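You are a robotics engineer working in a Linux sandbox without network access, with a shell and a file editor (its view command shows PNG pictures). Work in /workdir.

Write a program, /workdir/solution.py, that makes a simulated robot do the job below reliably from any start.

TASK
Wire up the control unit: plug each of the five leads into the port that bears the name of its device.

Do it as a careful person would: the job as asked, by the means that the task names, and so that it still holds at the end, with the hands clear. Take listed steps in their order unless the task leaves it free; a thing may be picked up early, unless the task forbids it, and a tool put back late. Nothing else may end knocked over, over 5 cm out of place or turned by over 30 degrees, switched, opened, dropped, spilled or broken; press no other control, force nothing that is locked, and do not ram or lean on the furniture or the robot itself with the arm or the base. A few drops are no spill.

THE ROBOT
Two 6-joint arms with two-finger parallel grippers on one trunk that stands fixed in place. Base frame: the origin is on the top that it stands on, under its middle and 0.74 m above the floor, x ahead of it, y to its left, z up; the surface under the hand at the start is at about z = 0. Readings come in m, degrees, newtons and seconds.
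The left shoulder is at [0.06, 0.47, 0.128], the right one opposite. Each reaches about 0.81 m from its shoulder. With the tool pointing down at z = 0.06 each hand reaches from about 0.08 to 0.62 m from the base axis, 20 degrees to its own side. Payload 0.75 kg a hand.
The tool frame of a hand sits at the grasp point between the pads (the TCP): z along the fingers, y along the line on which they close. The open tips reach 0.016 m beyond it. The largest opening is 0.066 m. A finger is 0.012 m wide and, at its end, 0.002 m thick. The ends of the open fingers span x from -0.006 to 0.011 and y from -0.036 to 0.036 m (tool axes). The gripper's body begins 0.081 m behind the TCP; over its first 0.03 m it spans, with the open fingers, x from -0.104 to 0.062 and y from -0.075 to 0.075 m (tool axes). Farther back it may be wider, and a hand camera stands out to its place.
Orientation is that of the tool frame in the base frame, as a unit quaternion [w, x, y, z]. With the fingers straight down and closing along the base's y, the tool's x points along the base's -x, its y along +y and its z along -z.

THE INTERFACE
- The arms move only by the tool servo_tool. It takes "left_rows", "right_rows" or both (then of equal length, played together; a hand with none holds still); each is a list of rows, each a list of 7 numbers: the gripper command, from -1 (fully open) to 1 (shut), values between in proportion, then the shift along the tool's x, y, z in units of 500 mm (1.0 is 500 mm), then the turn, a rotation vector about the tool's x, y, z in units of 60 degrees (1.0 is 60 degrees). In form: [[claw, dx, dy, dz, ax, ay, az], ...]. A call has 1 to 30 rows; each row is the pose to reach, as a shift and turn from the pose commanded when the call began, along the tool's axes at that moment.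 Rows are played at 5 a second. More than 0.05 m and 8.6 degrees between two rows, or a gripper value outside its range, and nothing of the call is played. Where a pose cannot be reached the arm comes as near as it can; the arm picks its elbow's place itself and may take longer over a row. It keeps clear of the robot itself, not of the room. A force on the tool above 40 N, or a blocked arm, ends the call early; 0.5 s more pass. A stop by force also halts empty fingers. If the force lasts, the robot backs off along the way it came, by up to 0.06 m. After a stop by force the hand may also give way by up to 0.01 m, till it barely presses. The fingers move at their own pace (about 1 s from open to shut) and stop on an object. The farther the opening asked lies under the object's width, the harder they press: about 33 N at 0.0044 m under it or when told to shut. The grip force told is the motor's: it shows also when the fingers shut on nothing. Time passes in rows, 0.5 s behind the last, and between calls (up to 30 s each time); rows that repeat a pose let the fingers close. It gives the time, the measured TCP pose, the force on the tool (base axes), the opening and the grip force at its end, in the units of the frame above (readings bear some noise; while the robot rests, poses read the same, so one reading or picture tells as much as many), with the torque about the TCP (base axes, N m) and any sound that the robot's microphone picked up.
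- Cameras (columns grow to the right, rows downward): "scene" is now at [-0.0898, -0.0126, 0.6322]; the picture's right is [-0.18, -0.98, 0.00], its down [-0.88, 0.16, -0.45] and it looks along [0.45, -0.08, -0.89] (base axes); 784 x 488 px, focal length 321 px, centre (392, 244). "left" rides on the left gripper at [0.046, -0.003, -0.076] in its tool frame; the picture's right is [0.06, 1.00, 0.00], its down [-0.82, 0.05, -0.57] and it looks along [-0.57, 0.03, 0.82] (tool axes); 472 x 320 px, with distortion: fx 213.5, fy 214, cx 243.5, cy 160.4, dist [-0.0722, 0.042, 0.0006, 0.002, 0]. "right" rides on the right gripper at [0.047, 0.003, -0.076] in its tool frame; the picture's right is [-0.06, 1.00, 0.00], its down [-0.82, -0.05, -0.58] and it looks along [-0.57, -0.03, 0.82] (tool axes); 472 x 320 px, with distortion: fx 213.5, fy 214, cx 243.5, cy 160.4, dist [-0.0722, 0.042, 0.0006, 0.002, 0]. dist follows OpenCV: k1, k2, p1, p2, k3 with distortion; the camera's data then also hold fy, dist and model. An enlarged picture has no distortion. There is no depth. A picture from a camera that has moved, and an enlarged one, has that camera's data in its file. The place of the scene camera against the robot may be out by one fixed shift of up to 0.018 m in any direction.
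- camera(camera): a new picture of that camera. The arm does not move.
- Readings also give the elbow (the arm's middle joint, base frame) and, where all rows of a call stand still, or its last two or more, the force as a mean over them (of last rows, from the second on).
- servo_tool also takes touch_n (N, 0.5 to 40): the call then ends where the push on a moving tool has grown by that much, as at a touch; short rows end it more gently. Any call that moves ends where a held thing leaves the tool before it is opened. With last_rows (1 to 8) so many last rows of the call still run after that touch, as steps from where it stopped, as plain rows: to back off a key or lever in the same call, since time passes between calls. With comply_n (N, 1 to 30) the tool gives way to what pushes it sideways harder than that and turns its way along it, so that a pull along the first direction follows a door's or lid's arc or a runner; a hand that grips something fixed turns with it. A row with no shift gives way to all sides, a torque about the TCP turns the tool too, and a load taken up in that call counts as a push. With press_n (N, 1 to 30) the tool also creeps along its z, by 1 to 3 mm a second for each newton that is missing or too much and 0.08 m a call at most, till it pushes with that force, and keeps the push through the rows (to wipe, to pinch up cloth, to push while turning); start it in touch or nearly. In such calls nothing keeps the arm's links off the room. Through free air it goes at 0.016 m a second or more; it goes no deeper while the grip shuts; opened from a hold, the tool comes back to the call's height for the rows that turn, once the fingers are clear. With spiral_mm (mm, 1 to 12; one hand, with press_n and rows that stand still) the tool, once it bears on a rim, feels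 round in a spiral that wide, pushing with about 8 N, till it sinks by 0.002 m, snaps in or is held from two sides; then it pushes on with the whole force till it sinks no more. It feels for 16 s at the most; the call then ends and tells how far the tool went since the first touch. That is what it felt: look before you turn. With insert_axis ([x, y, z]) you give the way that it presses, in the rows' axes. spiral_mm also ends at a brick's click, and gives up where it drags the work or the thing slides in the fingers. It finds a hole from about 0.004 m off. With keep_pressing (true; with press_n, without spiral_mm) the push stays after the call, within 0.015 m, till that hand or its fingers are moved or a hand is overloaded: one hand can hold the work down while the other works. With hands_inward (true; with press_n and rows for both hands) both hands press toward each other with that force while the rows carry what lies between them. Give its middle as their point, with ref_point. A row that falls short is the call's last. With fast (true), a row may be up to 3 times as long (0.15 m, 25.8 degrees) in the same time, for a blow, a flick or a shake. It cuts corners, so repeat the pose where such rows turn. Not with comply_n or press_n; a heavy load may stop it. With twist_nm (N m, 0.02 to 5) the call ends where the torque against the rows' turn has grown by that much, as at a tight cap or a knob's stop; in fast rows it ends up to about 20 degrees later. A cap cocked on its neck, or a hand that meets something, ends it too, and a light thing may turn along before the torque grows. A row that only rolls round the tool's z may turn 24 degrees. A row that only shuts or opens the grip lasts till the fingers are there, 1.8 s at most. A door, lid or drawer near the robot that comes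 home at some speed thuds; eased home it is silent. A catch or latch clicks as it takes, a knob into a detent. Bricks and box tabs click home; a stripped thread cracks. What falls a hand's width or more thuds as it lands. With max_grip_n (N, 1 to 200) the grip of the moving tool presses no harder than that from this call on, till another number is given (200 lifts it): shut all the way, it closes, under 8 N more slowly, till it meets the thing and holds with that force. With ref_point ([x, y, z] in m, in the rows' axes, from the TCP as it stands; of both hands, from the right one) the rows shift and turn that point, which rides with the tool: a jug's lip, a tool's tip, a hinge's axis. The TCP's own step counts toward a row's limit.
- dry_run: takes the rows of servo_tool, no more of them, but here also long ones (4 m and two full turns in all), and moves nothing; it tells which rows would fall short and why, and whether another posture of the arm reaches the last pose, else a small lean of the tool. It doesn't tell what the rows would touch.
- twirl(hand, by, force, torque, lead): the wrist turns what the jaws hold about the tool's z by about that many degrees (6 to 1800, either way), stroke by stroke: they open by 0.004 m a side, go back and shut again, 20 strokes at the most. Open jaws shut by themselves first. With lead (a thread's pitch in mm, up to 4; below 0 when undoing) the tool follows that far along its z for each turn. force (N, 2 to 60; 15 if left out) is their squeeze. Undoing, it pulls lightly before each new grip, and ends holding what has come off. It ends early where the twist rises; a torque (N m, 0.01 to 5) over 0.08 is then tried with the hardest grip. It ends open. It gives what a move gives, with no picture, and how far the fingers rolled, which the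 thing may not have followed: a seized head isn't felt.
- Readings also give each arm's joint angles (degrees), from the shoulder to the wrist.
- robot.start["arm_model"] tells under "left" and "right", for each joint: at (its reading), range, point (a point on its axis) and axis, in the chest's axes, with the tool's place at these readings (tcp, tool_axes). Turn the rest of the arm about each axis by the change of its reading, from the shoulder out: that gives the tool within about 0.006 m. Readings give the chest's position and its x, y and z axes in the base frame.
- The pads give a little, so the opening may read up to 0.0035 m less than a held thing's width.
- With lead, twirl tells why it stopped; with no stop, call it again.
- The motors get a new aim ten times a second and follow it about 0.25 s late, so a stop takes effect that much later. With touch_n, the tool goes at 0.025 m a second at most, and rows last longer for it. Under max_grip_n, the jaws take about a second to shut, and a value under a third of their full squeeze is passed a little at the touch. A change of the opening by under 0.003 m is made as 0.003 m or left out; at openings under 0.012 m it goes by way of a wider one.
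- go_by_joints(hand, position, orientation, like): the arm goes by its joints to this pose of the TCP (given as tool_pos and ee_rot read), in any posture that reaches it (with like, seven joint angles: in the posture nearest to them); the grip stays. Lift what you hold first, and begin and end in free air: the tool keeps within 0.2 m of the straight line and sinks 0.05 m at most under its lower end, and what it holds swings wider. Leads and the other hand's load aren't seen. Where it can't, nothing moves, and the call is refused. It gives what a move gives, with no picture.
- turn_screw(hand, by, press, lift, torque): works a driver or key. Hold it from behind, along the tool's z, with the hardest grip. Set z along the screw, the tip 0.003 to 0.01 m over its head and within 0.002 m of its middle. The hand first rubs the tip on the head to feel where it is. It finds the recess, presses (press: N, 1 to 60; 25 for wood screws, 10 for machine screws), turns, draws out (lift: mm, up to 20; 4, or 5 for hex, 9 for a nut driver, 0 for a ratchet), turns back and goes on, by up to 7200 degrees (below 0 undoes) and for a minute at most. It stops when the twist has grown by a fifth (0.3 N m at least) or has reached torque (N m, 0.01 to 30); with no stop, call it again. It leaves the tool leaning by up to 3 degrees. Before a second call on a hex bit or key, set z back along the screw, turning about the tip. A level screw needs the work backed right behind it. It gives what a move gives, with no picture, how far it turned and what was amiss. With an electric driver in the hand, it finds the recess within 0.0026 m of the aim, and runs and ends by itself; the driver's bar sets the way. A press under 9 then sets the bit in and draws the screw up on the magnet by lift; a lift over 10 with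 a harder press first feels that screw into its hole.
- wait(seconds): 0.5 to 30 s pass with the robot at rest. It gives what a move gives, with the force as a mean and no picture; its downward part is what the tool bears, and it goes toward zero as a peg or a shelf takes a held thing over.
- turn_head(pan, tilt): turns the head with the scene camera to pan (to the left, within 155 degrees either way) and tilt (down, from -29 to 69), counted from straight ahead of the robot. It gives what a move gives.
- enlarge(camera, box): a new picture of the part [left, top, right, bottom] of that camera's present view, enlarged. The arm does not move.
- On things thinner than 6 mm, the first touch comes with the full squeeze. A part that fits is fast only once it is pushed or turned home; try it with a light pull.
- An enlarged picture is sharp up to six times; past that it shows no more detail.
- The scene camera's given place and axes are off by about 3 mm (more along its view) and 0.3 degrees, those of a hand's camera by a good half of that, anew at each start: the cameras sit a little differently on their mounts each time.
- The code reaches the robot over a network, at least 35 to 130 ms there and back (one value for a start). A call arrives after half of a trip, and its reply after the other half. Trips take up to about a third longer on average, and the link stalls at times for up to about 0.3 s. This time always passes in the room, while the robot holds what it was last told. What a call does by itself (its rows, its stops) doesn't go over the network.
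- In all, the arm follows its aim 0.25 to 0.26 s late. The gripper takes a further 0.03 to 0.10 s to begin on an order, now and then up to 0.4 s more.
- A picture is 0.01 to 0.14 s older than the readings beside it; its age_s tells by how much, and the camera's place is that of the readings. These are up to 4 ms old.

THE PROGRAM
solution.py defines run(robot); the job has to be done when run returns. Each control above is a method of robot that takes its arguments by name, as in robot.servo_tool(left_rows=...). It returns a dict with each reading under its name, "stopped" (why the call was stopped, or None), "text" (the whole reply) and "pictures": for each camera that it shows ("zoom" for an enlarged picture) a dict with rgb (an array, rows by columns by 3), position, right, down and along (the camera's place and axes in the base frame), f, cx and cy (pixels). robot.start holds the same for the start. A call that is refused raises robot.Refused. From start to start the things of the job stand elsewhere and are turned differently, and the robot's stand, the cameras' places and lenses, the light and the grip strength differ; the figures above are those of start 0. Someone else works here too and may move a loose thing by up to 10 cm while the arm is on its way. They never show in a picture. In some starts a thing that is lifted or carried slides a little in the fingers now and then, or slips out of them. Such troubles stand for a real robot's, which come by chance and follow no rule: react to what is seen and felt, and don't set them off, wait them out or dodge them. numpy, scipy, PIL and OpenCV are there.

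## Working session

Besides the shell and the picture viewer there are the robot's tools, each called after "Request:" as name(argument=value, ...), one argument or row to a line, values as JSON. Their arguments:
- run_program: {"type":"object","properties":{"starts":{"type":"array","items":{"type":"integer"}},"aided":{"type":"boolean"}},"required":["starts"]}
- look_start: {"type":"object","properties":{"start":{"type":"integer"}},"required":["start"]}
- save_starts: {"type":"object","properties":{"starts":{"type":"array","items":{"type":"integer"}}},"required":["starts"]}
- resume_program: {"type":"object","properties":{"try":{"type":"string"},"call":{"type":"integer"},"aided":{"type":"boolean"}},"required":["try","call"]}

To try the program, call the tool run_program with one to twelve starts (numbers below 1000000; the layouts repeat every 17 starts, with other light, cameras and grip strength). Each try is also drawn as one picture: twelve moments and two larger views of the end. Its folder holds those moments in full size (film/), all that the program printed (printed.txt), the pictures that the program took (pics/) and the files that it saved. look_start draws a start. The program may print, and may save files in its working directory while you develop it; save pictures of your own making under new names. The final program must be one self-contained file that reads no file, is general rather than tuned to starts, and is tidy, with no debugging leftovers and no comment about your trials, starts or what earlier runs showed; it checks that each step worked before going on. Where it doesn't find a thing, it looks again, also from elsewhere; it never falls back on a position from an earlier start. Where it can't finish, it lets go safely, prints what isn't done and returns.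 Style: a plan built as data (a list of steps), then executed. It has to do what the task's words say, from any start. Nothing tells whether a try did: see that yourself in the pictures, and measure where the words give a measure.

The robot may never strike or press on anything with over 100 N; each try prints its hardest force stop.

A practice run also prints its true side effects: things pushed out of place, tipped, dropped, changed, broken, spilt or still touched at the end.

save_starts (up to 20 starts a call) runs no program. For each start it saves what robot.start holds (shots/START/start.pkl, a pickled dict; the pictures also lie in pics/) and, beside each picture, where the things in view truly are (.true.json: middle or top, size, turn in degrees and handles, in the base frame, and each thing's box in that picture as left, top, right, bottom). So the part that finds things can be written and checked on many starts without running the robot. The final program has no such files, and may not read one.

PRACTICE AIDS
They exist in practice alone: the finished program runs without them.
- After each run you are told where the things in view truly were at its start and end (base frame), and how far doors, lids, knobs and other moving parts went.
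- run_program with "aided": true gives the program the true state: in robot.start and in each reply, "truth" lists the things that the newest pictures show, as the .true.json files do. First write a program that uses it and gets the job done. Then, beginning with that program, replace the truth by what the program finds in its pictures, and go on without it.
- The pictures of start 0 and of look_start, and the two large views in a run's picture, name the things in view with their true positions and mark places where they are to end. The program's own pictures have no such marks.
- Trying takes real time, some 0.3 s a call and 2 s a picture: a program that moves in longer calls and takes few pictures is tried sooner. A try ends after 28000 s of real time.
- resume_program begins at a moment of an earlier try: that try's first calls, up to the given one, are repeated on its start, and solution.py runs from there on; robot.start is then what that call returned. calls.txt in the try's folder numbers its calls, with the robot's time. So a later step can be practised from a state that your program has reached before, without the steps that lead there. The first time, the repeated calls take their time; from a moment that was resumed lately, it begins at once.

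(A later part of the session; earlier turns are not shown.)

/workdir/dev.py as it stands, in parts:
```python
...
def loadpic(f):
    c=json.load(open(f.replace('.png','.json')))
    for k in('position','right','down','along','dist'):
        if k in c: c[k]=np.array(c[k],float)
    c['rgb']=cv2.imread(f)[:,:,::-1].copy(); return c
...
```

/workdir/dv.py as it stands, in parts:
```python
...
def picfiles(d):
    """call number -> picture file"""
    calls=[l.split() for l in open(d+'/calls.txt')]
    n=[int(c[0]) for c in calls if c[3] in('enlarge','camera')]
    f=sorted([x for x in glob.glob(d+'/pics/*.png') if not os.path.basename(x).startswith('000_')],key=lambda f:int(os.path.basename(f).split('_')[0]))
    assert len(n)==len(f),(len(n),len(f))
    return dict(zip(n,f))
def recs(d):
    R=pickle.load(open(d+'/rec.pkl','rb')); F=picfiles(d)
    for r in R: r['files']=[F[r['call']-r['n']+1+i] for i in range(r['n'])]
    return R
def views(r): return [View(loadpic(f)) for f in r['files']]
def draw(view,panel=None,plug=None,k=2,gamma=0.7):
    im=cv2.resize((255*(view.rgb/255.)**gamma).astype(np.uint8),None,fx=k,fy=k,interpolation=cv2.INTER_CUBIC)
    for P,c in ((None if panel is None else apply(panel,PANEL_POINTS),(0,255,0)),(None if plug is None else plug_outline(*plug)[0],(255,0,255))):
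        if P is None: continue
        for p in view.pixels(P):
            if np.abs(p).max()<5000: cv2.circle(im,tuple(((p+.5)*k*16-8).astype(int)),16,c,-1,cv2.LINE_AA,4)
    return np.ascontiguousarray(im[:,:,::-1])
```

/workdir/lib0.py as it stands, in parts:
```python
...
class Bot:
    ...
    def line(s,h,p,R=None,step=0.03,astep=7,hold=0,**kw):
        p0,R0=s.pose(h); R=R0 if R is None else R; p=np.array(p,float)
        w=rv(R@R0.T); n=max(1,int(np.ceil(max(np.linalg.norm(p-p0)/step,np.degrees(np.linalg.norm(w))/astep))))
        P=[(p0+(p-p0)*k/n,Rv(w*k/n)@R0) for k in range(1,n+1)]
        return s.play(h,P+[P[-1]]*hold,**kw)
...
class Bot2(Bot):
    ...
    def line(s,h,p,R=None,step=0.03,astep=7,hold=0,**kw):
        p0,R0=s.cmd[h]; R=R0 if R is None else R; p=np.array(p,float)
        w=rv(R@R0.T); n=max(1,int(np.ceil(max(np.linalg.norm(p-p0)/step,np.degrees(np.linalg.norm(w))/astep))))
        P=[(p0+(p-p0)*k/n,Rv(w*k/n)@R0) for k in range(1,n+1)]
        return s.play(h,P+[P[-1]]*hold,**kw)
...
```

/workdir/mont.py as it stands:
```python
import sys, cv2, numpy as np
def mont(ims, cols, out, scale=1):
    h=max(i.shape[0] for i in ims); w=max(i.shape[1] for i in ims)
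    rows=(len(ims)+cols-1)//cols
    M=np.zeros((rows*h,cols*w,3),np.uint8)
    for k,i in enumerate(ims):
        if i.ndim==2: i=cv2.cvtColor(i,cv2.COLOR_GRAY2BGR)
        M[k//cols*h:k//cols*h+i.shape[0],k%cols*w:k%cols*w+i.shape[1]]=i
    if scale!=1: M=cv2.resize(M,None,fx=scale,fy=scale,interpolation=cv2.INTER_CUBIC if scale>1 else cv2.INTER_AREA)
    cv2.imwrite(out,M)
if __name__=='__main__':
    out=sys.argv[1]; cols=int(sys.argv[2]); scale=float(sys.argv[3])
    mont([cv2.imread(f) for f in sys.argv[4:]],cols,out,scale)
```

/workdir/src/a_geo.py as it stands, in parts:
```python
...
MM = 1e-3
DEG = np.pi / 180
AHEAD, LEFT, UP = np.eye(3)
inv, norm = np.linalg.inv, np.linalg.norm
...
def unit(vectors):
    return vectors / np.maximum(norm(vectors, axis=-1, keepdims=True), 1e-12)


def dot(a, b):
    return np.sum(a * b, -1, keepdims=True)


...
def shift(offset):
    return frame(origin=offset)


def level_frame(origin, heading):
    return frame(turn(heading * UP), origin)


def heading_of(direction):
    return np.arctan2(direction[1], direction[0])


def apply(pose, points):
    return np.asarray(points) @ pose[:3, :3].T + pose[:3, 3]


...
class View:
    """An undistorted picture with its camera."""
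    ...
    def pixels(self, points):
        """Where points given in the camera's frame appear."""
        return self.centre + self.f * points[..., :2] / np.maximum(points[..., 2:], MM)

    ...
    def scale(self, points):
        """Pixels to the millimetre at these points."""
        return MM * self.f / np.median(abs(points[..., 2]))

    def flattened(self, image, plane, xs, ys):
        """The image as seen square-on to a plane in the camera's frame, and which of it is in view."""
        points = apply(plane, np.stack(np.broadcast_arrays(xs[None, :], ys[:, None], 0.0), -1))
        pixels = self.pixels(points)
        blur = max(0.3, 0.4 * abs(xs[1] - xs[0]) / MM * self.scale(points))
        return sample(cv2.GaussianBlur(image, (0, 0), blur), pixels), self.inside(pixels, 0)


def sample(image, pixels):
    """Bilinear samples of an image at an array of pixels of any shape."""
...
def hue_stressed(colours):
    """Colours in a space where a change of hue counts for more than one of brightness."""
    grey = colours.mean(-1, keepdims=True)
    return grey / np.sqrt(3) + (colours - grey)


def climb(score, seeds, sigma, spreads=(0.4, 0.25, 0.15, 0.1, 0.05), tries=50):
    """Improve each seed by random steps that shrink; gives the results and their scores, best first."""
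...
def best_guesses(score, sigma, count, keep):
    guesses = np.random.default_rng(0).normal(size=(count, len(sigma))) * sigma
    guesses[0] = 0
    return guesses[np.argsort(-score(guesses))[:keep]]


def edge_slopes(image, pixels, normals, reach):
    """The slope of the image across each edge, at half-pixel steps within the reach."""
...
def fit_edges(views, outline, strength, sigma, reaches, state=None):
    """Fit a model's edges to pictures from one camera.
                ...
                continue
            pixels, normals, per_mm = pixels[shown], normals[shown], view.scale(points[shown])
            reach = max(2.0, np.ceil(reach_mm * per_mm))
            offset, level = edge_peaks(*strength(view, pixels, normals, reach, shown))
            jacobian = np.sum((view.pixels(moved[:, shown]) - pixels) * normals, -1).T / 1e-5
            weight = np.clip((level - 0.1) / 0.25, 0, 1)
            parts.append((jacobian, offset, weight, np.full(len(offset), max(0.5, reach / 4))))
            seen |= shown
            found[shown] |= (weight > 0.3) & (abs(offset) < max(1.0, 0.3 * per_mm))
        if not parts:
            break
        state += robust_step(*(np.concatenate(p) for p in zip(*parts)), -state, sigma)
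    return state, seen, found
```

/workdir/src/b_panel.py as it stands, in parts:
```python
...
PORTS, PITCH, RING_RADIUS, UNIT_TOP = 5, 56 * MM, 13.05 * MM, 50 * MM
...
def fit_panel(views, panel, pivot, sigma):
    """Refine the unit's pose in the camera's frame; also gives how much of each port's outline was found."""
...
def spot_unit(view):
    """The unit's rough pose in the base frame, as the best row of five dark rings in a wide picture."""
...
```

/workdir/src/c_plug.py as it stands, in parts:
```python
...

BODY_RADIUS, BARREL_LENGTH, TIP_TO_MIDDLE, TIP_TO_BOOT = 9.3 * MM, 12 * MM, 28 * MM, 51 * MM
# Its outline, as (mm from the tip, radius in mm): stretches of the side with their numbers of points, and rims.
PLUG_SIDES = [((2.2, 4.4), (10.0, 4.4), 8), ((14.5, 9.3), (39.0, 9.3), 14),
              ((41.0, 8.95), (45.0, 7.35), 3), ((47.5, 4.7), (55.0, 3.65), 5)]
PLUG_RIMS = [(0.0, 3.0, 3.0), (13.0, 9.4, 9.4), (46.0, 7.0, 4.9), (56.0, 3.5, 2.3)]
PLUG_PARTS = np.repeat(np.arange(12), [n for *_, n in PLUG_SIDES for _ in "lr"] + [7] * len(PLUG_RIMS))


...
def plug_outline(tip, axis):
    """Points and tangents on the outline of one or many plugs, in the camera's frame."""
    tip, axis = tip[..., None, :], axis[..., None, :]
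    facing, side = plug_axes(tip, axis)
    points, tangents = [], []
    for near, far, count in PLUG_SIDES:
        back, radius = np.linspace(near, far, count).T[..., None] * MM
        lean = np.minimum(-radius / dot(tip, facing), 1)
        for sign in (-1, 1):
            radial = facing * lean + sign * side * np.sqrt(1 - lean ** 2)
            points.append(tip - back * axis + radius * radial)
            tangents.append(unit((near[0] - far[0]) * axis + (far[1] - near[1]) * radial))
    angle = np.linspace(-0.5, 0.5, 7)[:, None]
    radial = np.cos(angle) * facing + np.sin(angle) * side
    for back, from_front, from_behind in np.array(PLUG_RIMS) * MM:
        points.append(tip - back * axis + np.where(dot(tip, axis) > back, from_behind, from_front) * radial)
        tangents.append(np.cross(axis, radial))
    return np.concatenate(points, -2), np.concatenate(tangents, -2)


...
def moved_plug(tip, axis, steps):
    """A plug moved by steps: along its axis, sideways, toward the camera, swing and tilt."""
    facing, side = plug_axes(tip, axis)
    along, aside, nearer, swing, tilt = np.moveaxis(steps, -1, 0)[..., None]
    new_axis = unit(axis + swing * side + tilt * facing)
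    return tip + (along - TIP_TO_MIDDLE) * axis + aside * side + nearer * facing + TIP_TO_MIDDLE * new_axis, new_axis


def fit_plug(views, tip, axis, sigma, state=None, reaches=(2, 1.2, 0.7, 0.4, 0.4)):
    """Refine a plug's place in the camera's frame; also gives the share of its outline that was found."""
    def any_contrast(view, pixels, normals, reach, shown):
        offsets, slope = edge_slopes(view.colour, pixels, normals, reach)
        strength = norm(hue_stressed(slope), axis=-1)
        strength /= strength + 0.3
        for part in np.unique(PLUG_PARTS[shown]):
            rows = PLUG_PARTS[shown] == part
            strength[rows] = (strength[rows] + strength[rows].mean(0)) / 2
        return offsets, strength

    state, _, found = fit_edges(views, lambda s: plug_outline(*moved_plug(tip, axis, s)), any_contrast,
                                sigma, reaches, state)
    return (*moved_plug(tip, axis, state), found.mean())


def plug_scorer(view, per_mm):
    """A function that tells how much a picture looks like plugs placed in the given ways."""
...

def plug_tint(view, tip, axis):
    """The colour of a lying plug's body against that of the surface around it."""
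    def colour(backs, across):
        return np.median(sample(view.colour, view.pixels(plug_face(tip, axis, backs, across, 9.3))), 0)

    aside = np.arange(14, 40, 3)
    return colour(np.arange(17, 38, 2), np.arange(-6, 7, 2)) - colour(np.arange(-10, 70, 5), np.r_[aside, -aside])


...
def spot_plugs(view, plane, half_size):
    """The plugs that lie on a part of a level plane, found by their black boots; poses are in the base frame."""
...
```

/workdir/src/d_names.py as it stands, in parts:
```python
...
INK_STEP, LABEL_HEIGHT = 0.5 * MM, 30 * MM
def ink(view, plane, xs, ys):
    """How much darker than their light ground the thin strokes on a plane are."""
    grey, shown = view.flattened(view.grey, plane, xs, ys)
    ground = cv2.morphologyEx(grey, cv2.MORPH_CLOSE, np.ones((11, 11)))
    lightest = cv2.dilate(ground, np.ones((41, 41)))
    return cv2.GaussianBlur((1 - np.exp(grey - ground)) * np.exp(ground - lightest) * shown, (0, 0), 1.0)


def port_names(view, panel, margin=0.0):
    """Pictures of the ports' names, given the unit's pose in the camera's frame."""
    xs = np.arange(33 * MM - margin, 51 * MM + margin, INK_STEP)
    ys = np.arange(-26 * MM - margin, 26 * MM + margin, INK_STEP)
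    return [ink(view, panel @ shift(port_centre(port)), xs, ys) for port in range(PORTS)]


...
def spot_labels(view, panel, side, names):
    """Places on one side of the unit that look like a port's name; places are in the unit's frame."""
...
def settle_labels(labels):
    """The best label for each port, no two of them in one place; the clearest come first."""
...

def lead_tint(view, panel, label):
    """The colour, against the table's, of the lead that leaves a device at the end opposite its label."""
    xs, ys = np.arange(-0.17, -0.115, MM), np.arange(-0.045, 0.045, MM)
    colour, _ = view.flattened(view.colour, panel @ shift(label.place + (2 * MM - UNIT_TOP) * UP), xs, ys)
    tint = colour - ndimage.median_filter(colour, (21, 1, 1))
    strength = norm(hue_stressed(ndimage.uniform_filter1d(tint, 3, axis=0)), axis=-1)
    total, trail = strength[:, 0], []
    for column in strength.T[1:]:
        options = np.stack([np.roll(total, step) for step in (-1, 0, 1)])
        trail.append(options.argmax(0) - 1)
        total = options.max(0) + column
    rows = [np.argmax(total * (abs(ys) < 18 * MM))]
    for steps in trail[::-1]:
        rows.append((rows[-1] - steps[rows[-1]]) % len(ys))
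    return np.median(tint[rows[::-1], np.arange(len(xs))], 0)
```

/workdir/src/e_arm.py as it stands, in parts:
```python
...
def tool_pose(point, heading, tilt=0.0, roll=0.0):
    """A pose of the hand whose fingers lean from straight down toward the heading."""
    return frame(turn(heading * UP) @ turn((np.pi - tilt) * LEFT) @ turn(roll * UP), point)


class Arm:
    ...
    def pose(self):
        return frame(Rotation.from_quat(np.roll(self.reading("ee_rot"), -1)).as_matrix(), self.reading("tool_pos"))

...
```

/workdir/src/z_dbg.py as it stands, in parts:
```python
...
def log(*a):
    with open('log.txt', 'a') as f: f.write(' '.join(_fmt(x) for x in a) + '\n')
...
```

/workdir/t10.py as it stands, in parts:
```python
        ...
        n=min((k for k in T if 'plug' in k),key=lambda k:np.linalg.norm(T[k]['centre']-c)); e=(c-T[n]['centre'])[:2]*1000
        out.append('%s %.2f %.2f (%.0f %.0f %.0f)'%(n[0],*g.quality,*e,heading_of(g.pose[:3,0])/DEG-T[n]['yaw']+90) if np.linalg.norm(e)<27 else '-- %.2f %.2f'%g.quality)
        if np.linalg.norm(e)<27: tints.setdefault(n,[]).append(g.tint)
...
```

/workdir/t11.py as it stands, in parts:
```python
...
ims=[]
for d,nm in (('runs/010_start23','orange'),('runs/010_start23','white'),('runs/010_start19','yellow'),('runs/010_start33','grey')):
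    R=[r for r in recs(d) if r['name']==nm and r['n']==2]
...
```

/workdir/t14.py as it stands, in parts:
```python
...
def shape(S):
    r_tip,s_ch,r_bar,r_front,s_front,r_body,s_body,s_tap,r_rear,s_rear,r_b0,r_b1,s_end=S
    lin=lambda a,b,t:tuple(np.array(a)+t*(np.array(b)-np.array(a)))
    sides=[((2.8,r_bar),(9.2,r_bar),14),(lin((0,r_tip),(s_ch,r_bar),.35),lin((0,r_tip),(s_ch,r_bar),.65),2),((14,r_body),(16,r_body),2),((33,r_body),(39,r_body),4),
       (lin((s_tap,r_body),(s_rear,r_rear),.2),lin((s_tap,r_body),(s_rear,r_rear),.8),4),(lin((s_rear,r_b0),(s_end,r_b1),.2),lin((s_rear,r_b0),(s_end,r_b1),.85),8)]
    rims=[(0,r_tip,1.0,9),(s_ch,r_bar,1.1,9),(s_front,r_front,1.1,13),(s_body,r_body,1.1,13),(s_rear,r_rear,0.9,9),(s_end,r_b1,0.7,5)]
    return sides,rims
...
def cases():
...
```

View /workdir/view/a.png

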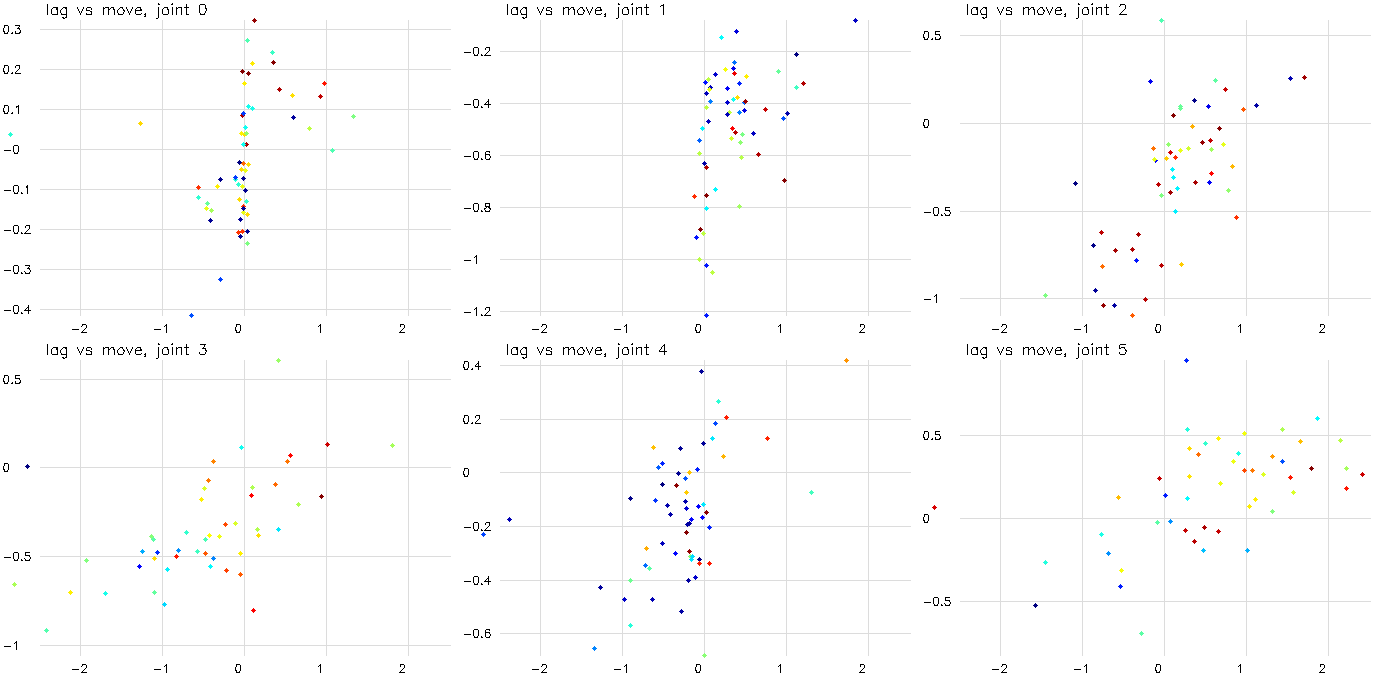

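```bash
cd /workdir && python3 - <<'E'
s=open('src/d_names.py').read()
i=s.index('def lead_tint')
s=s[:i]+'''def lead_mismatch(view, panel, label, tints):
    """How far each tint is from that of the lead that leaves a device at the end opposite its label."""
    xs, ys = np.arange(-0.175, -0.125, MM), np.arange(-0.045, 0.045, MM)
    colour, _ = view.flattened(view.colour, panel @ shift(label.place + (3 * MM - UNIT_TOP) * UP), xs, ys)
    strip = colour - ndimage.median_filter(colour, (31, 1, 1))
    mismatch = norm(hue_stressed(strip - np.reshape(tints, (-1, 1, 1, 3))), axis=-1)
    along_best_line = np.zeros(mismatch.shape[:2])
    for across in np.moveaxis(mismatch, 2, 0):
        along_best_line = ndimage.minimum_filter1d(along_best_line, 3) + across / len(xs)
    return along_best_line[:, abs(ys) < 20 * MM].min(1)


'''
open('src/d_names.py','w').write(s)
E
cat > t16.py <<'E'
from dv import *
ims=[]
PAL=dict(yellow=[0.06,-0.02,-0.7],white=[0.13,0.19,0.26],orange=[0.19,-0.3,-0.75],blue=[-0.95,-0.46,0.2],grey=[-0.21,-0.11,0.03])
for n in range(17,29):
    F=list(picfiles(f'runs/007_start{n}').values()); V={k+4:View(loadpic(f)) for k,f in enumerate(F)}
    rough=spot_unit(V[4]); seen=inv(V[5].pose)@rough
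    seen,sh=fit_panel([V[5]],seen,seen[:3,3],np.repeat([10*MM,1*DEG],3)); names=port_names(V[5],seen)
    L=spot_labels(V[7],seen,1,names)+spot_labels(V[8],seen,-1,names); C=settle_labels(L)
    U=V[5].pose@seen; area=level_frame(U[:3,3],heading_of(U[:3,0]))@shift([-0.17,0,-UNIT_TOP])
    P=sorted(spot_plugs(V[6],area,(0.17,0.3)),key=lambda s:-s.quality)[:5]; P.sort(key=lambda s:-s.pose[1,3])
    s=''; M=[]
    for c in sorted(C,key=lambda c:c.port):
        rival=max([l.score for l in L if (l.port==c.port)!=(norm(l.place-c.place)<0.03)],default=0)
        s+=f' |{c.score:.2f}/{rival:.2f} {c.place[1]*1e3:.0f}'
        M.append(lead_mismatch(V[7 if c.place[1]>0 else 8],seen,c,[p.tint for p in P]))
    M=np.array(M); import itertools
    tot=sorted((M[range(len(M)),p].sum(),p) for p in itertools.permutations(range(len(P)),len(M)))
    print(n,s,tot[0][1],'%.2f %.2f'%(tot[0][0],tot[1][0]),tot[1][1],M[range(len(M)),tot[0][1]],'q %.2f'%min(p.quality for p in P))
    if n<21:
        xs=np.arange(0.01,0.09,INK_STEP); ims.append(np.hstack([ink(V[k],seen@shift(-.02*UP),xs,sd*np.arange(0.16,0.5,INK_STEP)[::sd]).T for k,sd in((8,-1),(7,1))]))
cv2.imwrite('view/a.png',np.clip(np.vstack(ims)*400,0,255).astype(np.uint8))
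E
python3 t16.py
```

```text
17  |0.88/0.61 -327 |0.65/0.55 -238 |0.97/0.64 369 |0.79/0.65 249 |0.82/0.65 -416 (3, 4, 1, 0, 2) 0.41 0.65 (3, 2, 1, 0, 4) [0.09 0.07 0.1  0.09 0.05] q 0.47
18  |0.87/0.61 -327 |0.59/0.55 -238 |0.96/0.64 369 |0.82/0.65 249 |0.80/0.65 -416 (3, 4, 1, 0, 2) 0.53 0.81 (3, 2, 1, 0, 4) [0.18 0.04 0.19 0.07 0.05] q 0.76
19  |0.84/0.61 -328 |0.41/0.56 -239 |0.97/0.64 368 |0.86/0.68 249 |0.77/0.68 -417 (3, 4, 1, 0, 2) 0.55 0.82 (3, 2, 1, 0, 4) [0.2  0.06 0.15 0.11 0.04] q 0.76
20  |0.74/0.58 -328 |0.32/0.58 -238 |0.97/0.64 368 |0.75/0.64 248 |0.66/0.61 -417 (3, 4, 1, 0, 2) 0.65 0.94 (3, 2, 1, 0, 4) [0.19 0.04 0.22 0.11 0.09] q 0.77
21  |0.80/0.61 -328 |0.53/0.61 -239 |0.97/0.65 368 |0.77/0.65 249 |0.75/0.62 -417 (3, 4, 1, 0, 2) 0.45 0.80 (3, 2, 1, 0, 4) [0.14 0.05 0.13 0.08 0.05] q 0.78
22  |0.79/0.60 -327 |0.56/0.60 -239 |0.96/0.64 368 |0.77/0.64 249 |0.75/0.62 -416 (3, 4, 1, 0, 2) 0.49 0.75 (3, 2, 1, 0, 4) [0.2  0.05 0.1  0.08 0.05] q 0.76
23  |0.77/0.58 -328 |0.40/0.58 -239 |0.95/0.66 369 |0.75/0.66 249 |0.69/0.60 -417 (3, 4, 1, 0, 2) 0.72 0.98 (3, 2, 1, 0, 4) [0.2  0.11 0.24 0.07 0.09] q 0.72
24  |0.87/0.62 -327 |0.62/0.56 -238 |0.96/0.65 369 |0.82/0.67 249 |0.81/0.67 -416 (3, 4, 1, 0, 2) 0.47 0.65 (3, 2, 1, 0, 4) [0.13 0.04 0.19 0.06 0.05] q 0.78
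25  |0.87/0.61 -327 |0.65/0.57 -238 |0.96/0.65 369 |0.78/0.65 249 |0.80/0.63 -416 (3, 4, 1, 0, 2) 0.44 0.68 (3, 2, 1, 0, 4) [0.15 0.05 0.11 0.07 0.05] q 0.78
26  |0.83/0.59 -328 |0.59/0.58 -238 |0.95/0.65 369 |0.79/0.65 249 |0.77/0.64 -417 (3, 4, 1, 0, 2) 0.57 0.67 (3, 2, 1, 0, 4) [0.14 0.06 0.19 0.11 0.07] q 0.62
27  |0.87/0.61 -327 |0.61/0.56 -238 |0.96/0.64 369 |0.79/0.64 249 |0.82/0.63 -416 (3, 4, 1, 0, 2) 0.69 0.88 (3, 2, 1, 0, 4) [0.21 0.05 0.27 0.12 0.04] q 0.61
28  |0.89/0.62 -327 |0.67/0.55 -238 |0.95/0.65 369 |0.80/0.65 249 |0.82/0.65 -416 (3, 4, 1, 0, 2) 0.45 0.72 (3, 2, 1, 0, 4) [0.12 0.08 0.14 0.07 0.04] q 0.77
```

```bash
cd /workdir && cat > t17.py <<'E'
from dv import *
ims=[]
for n in (20,23,26,27):
    F=list(picfiles(f'runs/007_start{n}').values())
    ims+= [cv2.imread(F[0]),cv2.imread(F[2]),cv2.imread(F[4])]
mont(ims,3,'view/a.png',0.7)
E
python3 t17.py
```

```text
(no output)
```

View /workdir/view/a.png

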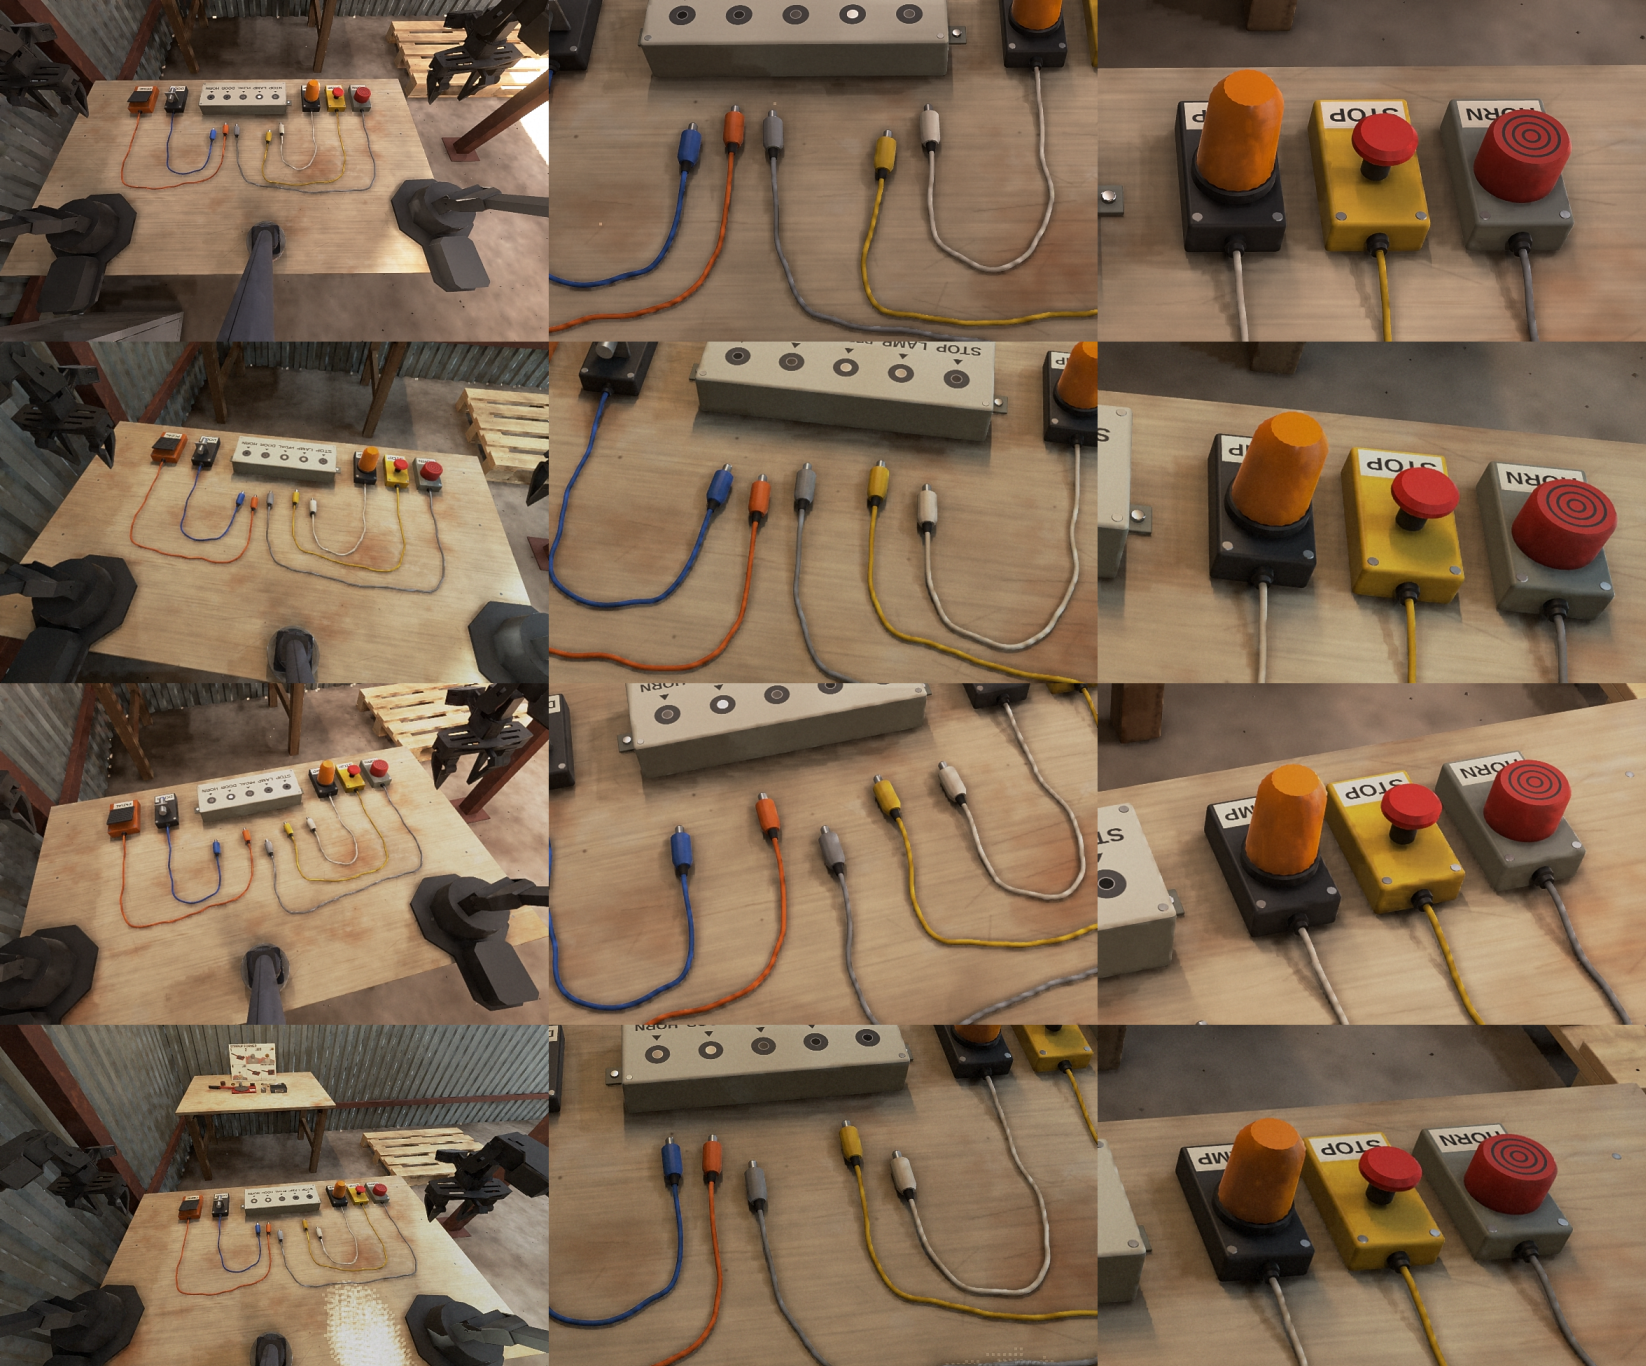

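```bash
cd /workdir && cp -r src src_old && python3 - <<'E'
s=open('src/c_plug.py').read()
s=s.replace('''BODY_RADIUS, BARREL_LENGTH, TIP_TO_MIDDLE, TIP_TO_BOOT = 9.3 * MM, 12 * MM, 28 * MM, 51 * MM
# Its outline, as (mm from the tip, radius in mm): stretches of the side with their numbers of points, and rims.
PLUG_SIDES = [((2.2, 4.4), (10.0, 4.4), 8), ((14.5, 9.3), (39.0, 9.3), 14),
              ((41.0, 8.95), (45.0, 7.35), 3), ((47.5, 4.7), (55.0, 3.65), 5)]
PLUG_RIMS = [(0.0, 3.0, 3.0), (13.0, 9.4, 9.4), (46.0, 7.0, 4.9), (56.0, 3.5, 2.3)]
''','''BODY_RADIUS, BARREL_LENGTH, TIP_TO_MIDDLE, TIP_TO_BOOT = 9.3 * MM, 12 * MM, 28 * MM, 51 * MM
# Its outline, as (mm from the tip, radius in mm): stretches of the side with their numbers of points,
# and rims with the radius that shows from the front and from behind.
PLUG_SIDES = [((2.6, 4.5), (9.5, 4.5), 10), ((14.0, 9.37), (39.0, 9.37), 12),
              ((41.2, 8.9), (45.0, 7.3), 3), ((48.0, 4.56), (54.6, 3.63), 6)]
PLUG_RIMS = [(0.0, 3.35, 3.35), (12.15, 8.7, 8.7), (46.18, 6.8, 4.8), (56.03, 3.43, 2.3)]
''')
s=s.replace('''        lean = np.minimum(-radius / dot(tip, facing), 1)
        for sign in (-1, 1):
            radial = facing * lean + sign * side * np.sqrt(1 - lean ** 2)
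            points.append(tip - back * axis + radius * radial)
            tangents.append(unit((near[0] - far[0]) * axis + (far[1] - near[1]) * radial))
    angle = np.linspace(-0.5, 0.5, 7)[:, None]
''','''        flare = (far[1] - near[1]) / (far[0] - near[0])
        lean = np.clip((radius + flare * (dot(tip, axis) - back)) / -dot(tip, facing), -1, 1)
        for sign in (-1, 1):
            radial = facing * lean + sign * side * np.sqrt(1 - lean ** 2)
            points.append(tip - back * axis + radius * radial)
            tangents.append(unit(flare * radial - axis))
    angle = np.linspace(-0.75, 0.75, 7)[:, None]
''')
s=s.replace('''        offsets, slope = edge_slopes(view.colour, pixels, normals, reach)
        strength = norm(hue_stressed(slope), axis=-1)
''','''        offsets, slope = edge_slopes(view.rgb, pixels, normals, reach)
        level = np.mean([sample(view.rgb, pixels + k * reach * normals) for k in (-1, 0, 1)], 0)[:, None]
        strength = norm(hue_stressed(slope / (level + 12)), axis=-1)
''')
s=s.replace('''    state, _, found = fit_edges(views, lambda s: plug_outline(*moved_plug(tip, axis, s)), any_contrast,
                                sigma, reaches, state)
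    return (*moved_plug(tip, axis, state), found.mean())
''','''    state, seen, found = fit_edges(views, lambda s: plug_outline(*moved_plug(tip, axis, s)), any_contrast,
                                   sigma, reaches, state)
    return (*moved_plug(tip, axis, state), found.sum() / max(seen.sum(), len(seen) / 2))
''')
s=s.replace('''def plug_tint(''','''def search_plug(view, tip, axis, sigma):
    """Like fit_plug, for a place that is known only roughly."""
    scorer = plug_scorer(view, view.scale(tip))

    def score(steps):
        return scorer(*moved_plug(tip, axis, steps)) - 0.003 * np.sum((steps / sigma) ** 2, 1)

    steps, _ = climb(score, best_guesses(score, sigma, 2000, 12), sigma, (0.4, 0.25, 0.15, 0.1, 0.05), 30)
    fits = [fit_plug([view], tip, axis, sigma, step, (1.2, 0.7, 0.4, 0.4)) for step in steps[:6]]
    return max(fits, key=lambda fit: fit[2] + scorer(*fit[:2]))


def plug_tint(''')
open('src/c_plug.py','w').write(s)
E
cat t10.py; cat > t18.py <<'E'
from dv import *
from t14 import cases
GRASP=tool_pose([-4*MM,0,5.8*MM],0,38*DEG,np.pi)
for c in cases():
    R=[r for r in recs(c['d']) if r['name']==c['nm']]; out=''
    for r in R[:3]:
        v=views(r); held=inv(r['mount'])@inv(GRASP); t=time.time()
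        tip,axis,sh=search_plug(v[0],apply(held,TIP_TO_MIDDLE*AHEAD),held[:3,0],np.array([6*MM,2*MM,4*MM,.03,.12]))
        t=time.time()-t; z0=tip[2]
        tip,axis,sh2=fit_plug(v,tip,axis,np.array([5*MM,5*MM,3*MM,.1,.1]),None,(1,.6,.4,.3,.3))
        out+=' | %.1f %.2f > %.1f %.1f %.2f'%((z0-c['depth'])*1e3,sh,(tip[2]-c['depth'])*1e3,axis[2]/DEG,sh2)
    print(c['d'][-7:],c['nm'],out,'%.1fs'%t)
E
python3 t18.py
```

```text
from dev import loadpic,glob,pickle
import time
exec(''.join(open(f).read() for f in sorted(glob.glob('src/[abc]_*.py'))))
np.set_printoptions(precision=2,suppress=True,linewidth=200)
U=pickle.load(open('units.pkl','rb')); tints={}
for s in range(17,29):
    f=sorted(glob.glob(f'runs/007_start{s}/pics/*zoom.png')); o,a,sp=U[s]; T=pickle.load(open(f'runs/007_start{s}/truth.pkl','rb'))['truth']
    t0=time.time(); P=spot_unit(View(loadpic(sorted(glob.glob(f'runs/007_start{s}/pics/*scene.png'))[-1])))
    v=View(loadpic(f[0])); Pc=inv(v.pose)@P; Pf,q=fit_panel([v],Pc,Pc[:3,3],np.r_[[0.01]*3,[0.02]*3]); Pf=v.pose@Pf
    print(s,'unit',(Pf[:3,3]-o)*1000,turn_of(Pf[:3,:3])/DEG-[0,0,a/DEG],q,'%.1fs'%(time.time()-t0))
    v=View(loadpic(f[1])); P=level_frame(o*[1,1,0],a)@shift([-0.15,0,0]); t0=time.time(); out=[]
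    for g in spot_plugs(v,P,(0.2,0.3)):
        c=g.pose[:3,3]
        n=min((k for k in T if 'plug' in k),key=lambda k:np.linalg.norm(T[k]['centre']-c)); e=(c-T[n]['centre'])[:2]*1000
        out.append('%s %.2f %.2f (%.0f %.0f %.0f)'%(n[0],*g.quality,*e,heading_of(g.pose[:3,0])/DEG-T[n]['yaw']+90) if np.linalg.norm(e)<27 else '-- %.2f %.2f'%g.quality)
        if np.linalg.norm(e)<27: tints.setdefault(n,[]).append(g.tint)
    print('  %.1fs'%(time.time()-t0),' | '.join(out[:8]))
for n,t in tints.items(): print(n,np.mean(t,0),np.std(t,0))
_start0 white  | -1.8 0.96 > -2.3 -2.1 0.90 | 0.7 0.98 > 1.0 2.9 0.99 | -0.3 0.97 > -0.5 0.4 0.99 0.4s
_start0 orange  | 0.0 0.99 > 0.0 1.7 1.00 | 0.3 0.98 > 0.2 1.9 1.00 | 0.2 0.97 > 0.1 1.8 1.00 0.4s
_start0 blue  | 0.4 0.98 > 0.2 1.8 1.00 | -0.3 0.98 > 0.1 1.9 0.99 | 0.2 0.96 > 0.1 1.8 1.00 0.4s
_start0 grey  | 0.2 0.97 > -0.1 2.1 1.00 | 0.2 0.99 > -0.0 2.2 1.00 | -0.0 0.99 > -0.1 2.2 1.00 0.5s
start19 yellow  | 0.1 1.00 > -0.3 3.9 1.00 | 0.3 0.91 > 0.3 5.1 1.00 | -0.3 0.93 > -0.4 3.7 1.00 0.4s
start19 orange  | -1.0 0.97 > 0.2 1.5 0.97 | 0.3 0.96 > 0.2 1.6 0.98 | 0.4 0.92 > 0.4 1.8 0.94 0.4s
start19 blue  | 0.9 0.97 > 0.8 -0.0 1.00 | 1.2 0.99 > 0.9 0.1 0.99 | 0.8 0.96 > 0.9 -0.0 0.99 0.4s
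start23 white  | 0.2 1.00 > 0.0 3.0 1.00 | -0.0 0.99 > -0.1 2.7 1.00 | 0.1 1.00 > -0.0 2.8 1.00 0.4s
start23 orange  | 0.2 0.99 > 0.0 2.3 1.00 | 0.1 1.00 > 0.0 2.3 1.00 | 0.2 1.00 > 0.0 2.3 1.00 0.4s
start23 blue  | 0.2 0.98 > -0.1 3.1 1.00 | 0.0 1.00 > -0.1 3.0 1.00 | 0.1 1.00 > -0.1 3.0 1.00 0.4s
start23 grey  | 0.2 0.99 > -0.2 2.2 1.00 | 0.1 1.00 > -0.2 2.1 1.00 | 0.2 0.99 > -0.2 2.1 1.00 0.5s
start33 yellow  | -0.1 1.00 > -0.2 2.1 1.00 | -0.3 0.97 > -0.2 2.0 0.98 | 0.1 0.99 > -0.1 2.1 1.00 0.5s
start33 orange  | 0.3 1.00 > 0.1 2.5 1.00 | 0.6 1.00 > 0.2 2.7 1.00 | 0.3 1.00 > 0.1 2.5 1.00 0.5s
start33 blue  | 0.1 0.98 > -0.1 2.4 1.00 | -0.3 0.98 > -0.2 2.0 0.99 | 0.3 0.99 > -0.0 2.5 1.00 0.5s
```

```bash
cd /workdir && sed -i 's/max(1.0, 0.3 \* per_mm)/max(1.0, 0.12 * per_mm)/' src/a_geo.py && cat > t19.py <<'E'
from dv import *
import re
ims=[]
for d in sorted(glob.glob('runs/010_*')):
    F=picfiles(d); keys=sorted(F); log=open(d+'/log.txt').read()
    u=[float(x) for x in re.findall(r'-?[\d.]+',log.split('\n')[0])[:4]]; e=[float(x) for x in re.findall(r'-?[\d.]+',log.split('\n')[1])[:2]]
    U=level_frame(np.r_[u[0],u[1],50]*MM,u[3]*DEG); area=U@shift([-0.17,0,-UNIT_TOP])
    sc=[k for k in keys if cv2.imread(F[k]).shape[1]>500][2:]
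    for k in sc:
        nxt=[j for j in keys if j>k][:4]
        if len(nxt)<4 or any(j in sc for j in nxt) or nxt[0]!=k+2: continue
        v=View(loadpic(F[k])); S=spot_plugs(v,area,(0.17,0.3))
        v=View(loadpic(F[nxt[0]])); c=v.pose[:3,3]+v.pose[:3,2]*v.pose[2,3]/-v.pose[2,2]
        cen=View(loadpic(F[nxt[1]])); mid=apply(cen.pose,np.r_[(cen.size/2-cen.centre)/cen.f,1]*(cen.pose[2,3]-.009))*[1,1,0]
        N=spot_plugs(v,shift(mid),(0.12,0.12)); s=min(N,key=lambda s:norm(s.pose[:2,3]-mid[:2])); plug=s.pose; out=''
        for j in nxt:
            v=View(loadpic(F[j])); seen=inv(v.pose)@plug
            tip,axis,sh=search_plug(v,apply(seen,TIP_TO_MIDDLE*AHEAD),seen[:3,0],np.array([3*MM,3*MM,5*MM,.05,.05]))
            m=apply(v.pose,tip-TIP_TO_MIDDLE*axis); a=v.pose[:3,:3]@axis
            out+=' | %5.1f %5.1f z%4.1f t%4.1f %.2f'%(*(m-plug[:3,3])[:2]*1e3,m[2]*1e3,a[2]/DEG,sh); plug=level_frame(m,heading_of(a))
        ims.append(draw(v,None,(tip,axis),1))
        print(d[-7:],np.array([s.quality for s in S]),'near %.2f'%s.quality,out)
mont(ims,5,'view/a.png',0.75)
E
python3 t19.py
```

```text
_start0 [0.8  0.77 0.8  0.68 0.73 0.53 0.5 ] near 0.85  |  -0.0   0.0 z 9.4 t-1.6 0.93 |   3.0  -0.2 z10.7 t-1.6 0.92 |   0.2   0.6 z11.1 t-1.7 0.93 |   0.3   0.4 z11.3 t-1.4 0.87
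_start0 [0.79 0.76 0.75 0.54 0.48] near 0.88  |   0.0   0.0 z 8.5 t-0.2 0.98 |  -0.3  -0.6 z 8.8 t-0.2 0.99 |   0.1  -0.3 z 8.9 t-0.3 1.00 |  -0.1  -0.3 z 8.8 t-0.4 1.00
_start0 [0.79 0.74 0.49 0.53 0.48 0.51 0.48] near 0.90  |   0.0  -0.0 z 9.1 t 0.1 1.00 |  -0.2  -0.8 z 9.1 t-0.1 1.00 |   0.2  -0.3 z 9.1 t 0.1 0.99 |  -0.1  -0.2 z 9.0 t 0.1 0.94
_start0 [0.69 0.58 0.52 0.46] near 0.86  |   0.0   0.0 z 8.8 t-0.2 0.99 |  -0.3  -0.6 z 8.7 t-0.4 0.99 |  -0.1  -0.4 z 8.8 t-0.4 1.00 |   0.2  -0.1 z 8.7 t-0.1 0.99
start19 [0.78 0.76 0.75 0.75 0.74] near 0.90  |  -0.1   0.0 z 7.2 t-1.1 1.00 |   0.4  -0.4 z 7.4 t-1.3 1.00 |   0.3   0.2 z 7.2 t-1.2 0.97 |  -0.1  -0.4 z 7.2 t-1.2 1.00
start19 [0.84 0.75 0.78 0.75 0.46] near 0.86  |  -0.2  -0.0 z 6.8 t-0.9 1.00 |   0.4  -0.3 z 6.9 t-0.9 0.90 |   0.2  -0.2 z 7.1 t-1.1 0.99 |   0.2  -0.0 z 6.9 t-1.0 0.97
start19 [0.78 0.49 0.6  0.43 0.45 0.41] near 0.86  |  -0.0   0.0 z10.6 t 1.1 0.99 |  -0.6   0.0 z10.9 t 1.5 0.99 |  -0.3  -0.3 z11.2 t 1.5 1.00 |  -0.2   0.1 z11.3 t 1.5 1.00
start23 [0.79 0.69 0.72 0.78 0.73] near 0.83  |   0.1  -0.0 z 7.9 t-0.0 0.89 |  -0.2  -0.4 z 8.4 t 0.1 0.93 |  -0.1  -0.3 z 8.1 t 0.1 1.00 |   0.0  -0.1 z 8.1 t 0.2 0.99
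start23 [0.78 0.73 0.78 0.73] near 0.83  |   0.3  -0.0 z15.1 t 3.0 1.00 |  -2.5   2.4 z15.2 t 3.5 1.00 |  -1.4   1.9 z15.4 t 3.1 0.94 |  -0.1   0.0 z15.6 t 3.1 0.98
start23 [0.77 0.73 0.78 0.73 0.49] near 0.86  |   0.0   0.0 z 9.2 t-0.0 0.89 |  -0.1  -0.9 z 9.6 t 0.1 0.93 |  -0.3  -0.4 z 9.4 t 0.0 1.00 |   0.1  -0.0 z 9.5 t 0.2 1.00
start23 [0.71 0.75 0.71 0.5  0.46 0.49 0.44 0.52 0.47] near 0.76  |  -0.0   0.0 z 9.3 t-0.6 0.92 |   0.5  -1.0 z 9.5 t-0.7 0.93 |  -2.3  -7.1 z 9.6 t-0.4 0.90 |   1.4   1.0 z 9.2 t-3.4 0.93
start23 [0.76 0.73 0.52 0.45 0.53 0.52] near 0.91  |   0.0   0.0 z 9.2 t-0.2 1.00 |   0.0  -0.5 z 9.1 t-0.1 0.99 |   0.2  -0.3 z 9.2 t 0.0 1.00 |  -0.3  -0.3 z 9.1 t 0.2 1.00
start33 [0.76 0.7  0.71 0.69 0.54 0.47] near 0.82  |   0.1   0.0 z 8.6 t 0.2 0.87 |   1.9   2.4 z10.2 t 0.4 0.91 |  -0.1   1.4 z10.5 t 0.9 0.99 |   0.1   0.2 z11.2 t 0.8 0.96
start33 [0.69 0.77 0.74 0.77 0.69 0.47] near 0.83  |  -0.3   0.1 z 8.0 t-6.9 0.92 |   1.4   1.7 z10.3 t 0.9 0.99 |  -0.3   0.8 z11.3 t 0.5 1.00 |   0.2   0.4 z11.1 t 1.0 0.94
start33 [0.7  0.68 0.66 0.52 0.48 0.47 0.47 0.45] near 0.80  |  -0.0   0.0 z 8.9 t 0.2 0.83 |   0.6   2.0 z 9.8 t 0.1 0.99 |  -0.2   0.6 z10.5 t 0.0 0.98 |   0.1  -0.0 z10.6 t 0.2 0.99
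start33 [0.67 0.71 0.47 0.55 0.5  0.41 0.46 0.47 0.45] near 0.83  |  -0.0  -0.0 z10.5 t 0.0 0.94 |   0.9   1.5 z10.9 t 0.4 0.99 |  -0.5   0.9 z11.1 t 0.2 0.97 |   0.1   0.3 z11.7 t 0.4 0.96
start33 [0.79 0.68 0.49 0.54 0.47 0.4  0.46 0.5  0.41] near 0.89  |   0.0   0.0 z 8.9 t-0.1 1.00 |   1.9   2.3 z10.2 t 0.5 0.98 |  -0.9   4.2 z10.9 t 3.5 0.91 |  -0.8   1.0 z11.7 t-2.1 0.98
```

```bash
cd /workdir && cat > t20.py <<'E'
from dv import *
import re
ims=[]
for d,which in (('runs/010_start0',[9]),('runs/010_start19',[9,12]),('runs/010_start33',[7,10,13])):
    F=picfiles(d); keys=sorted(F); log=open(d+'/log.txt').read()
    u=[float(x) for x in re.findall(r'-?[\d.]+',log.split('\n')[0])[:4]]
    U=level_frame(np.r_[u[0],u[1],50]*MM,u[3]*DEG); area=U@shift([-0.17,0,-UNIT_TOP])
    sc=[k for k in keys if cv2.imread(F[k]).shape[1]>500][2:]
    for w in which:
        if w>=len(sc): w=-1
        v=View(loadpic(F[sc[w]])); im=draw(v,k=1,gamma=1)
        for s in spot_plugs(v,area,(0.17,0.3)):
            a,b=v.pixels(apply(inv(v.pose)@s.pose,[[0.028,0,0],[-0.028,0,0]])).astype(int)
            cv2.line(im,tuple(a),tuple(b),(0,255,0),1); cv2.putText(im,'%.2f'%s.quality,tuple(a),0,0.5,(255,255,255))
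        ims.append(im)
mont(ims,2,'view/a.png',1)
E
python3 t20.py
```

```text
(no output)
```

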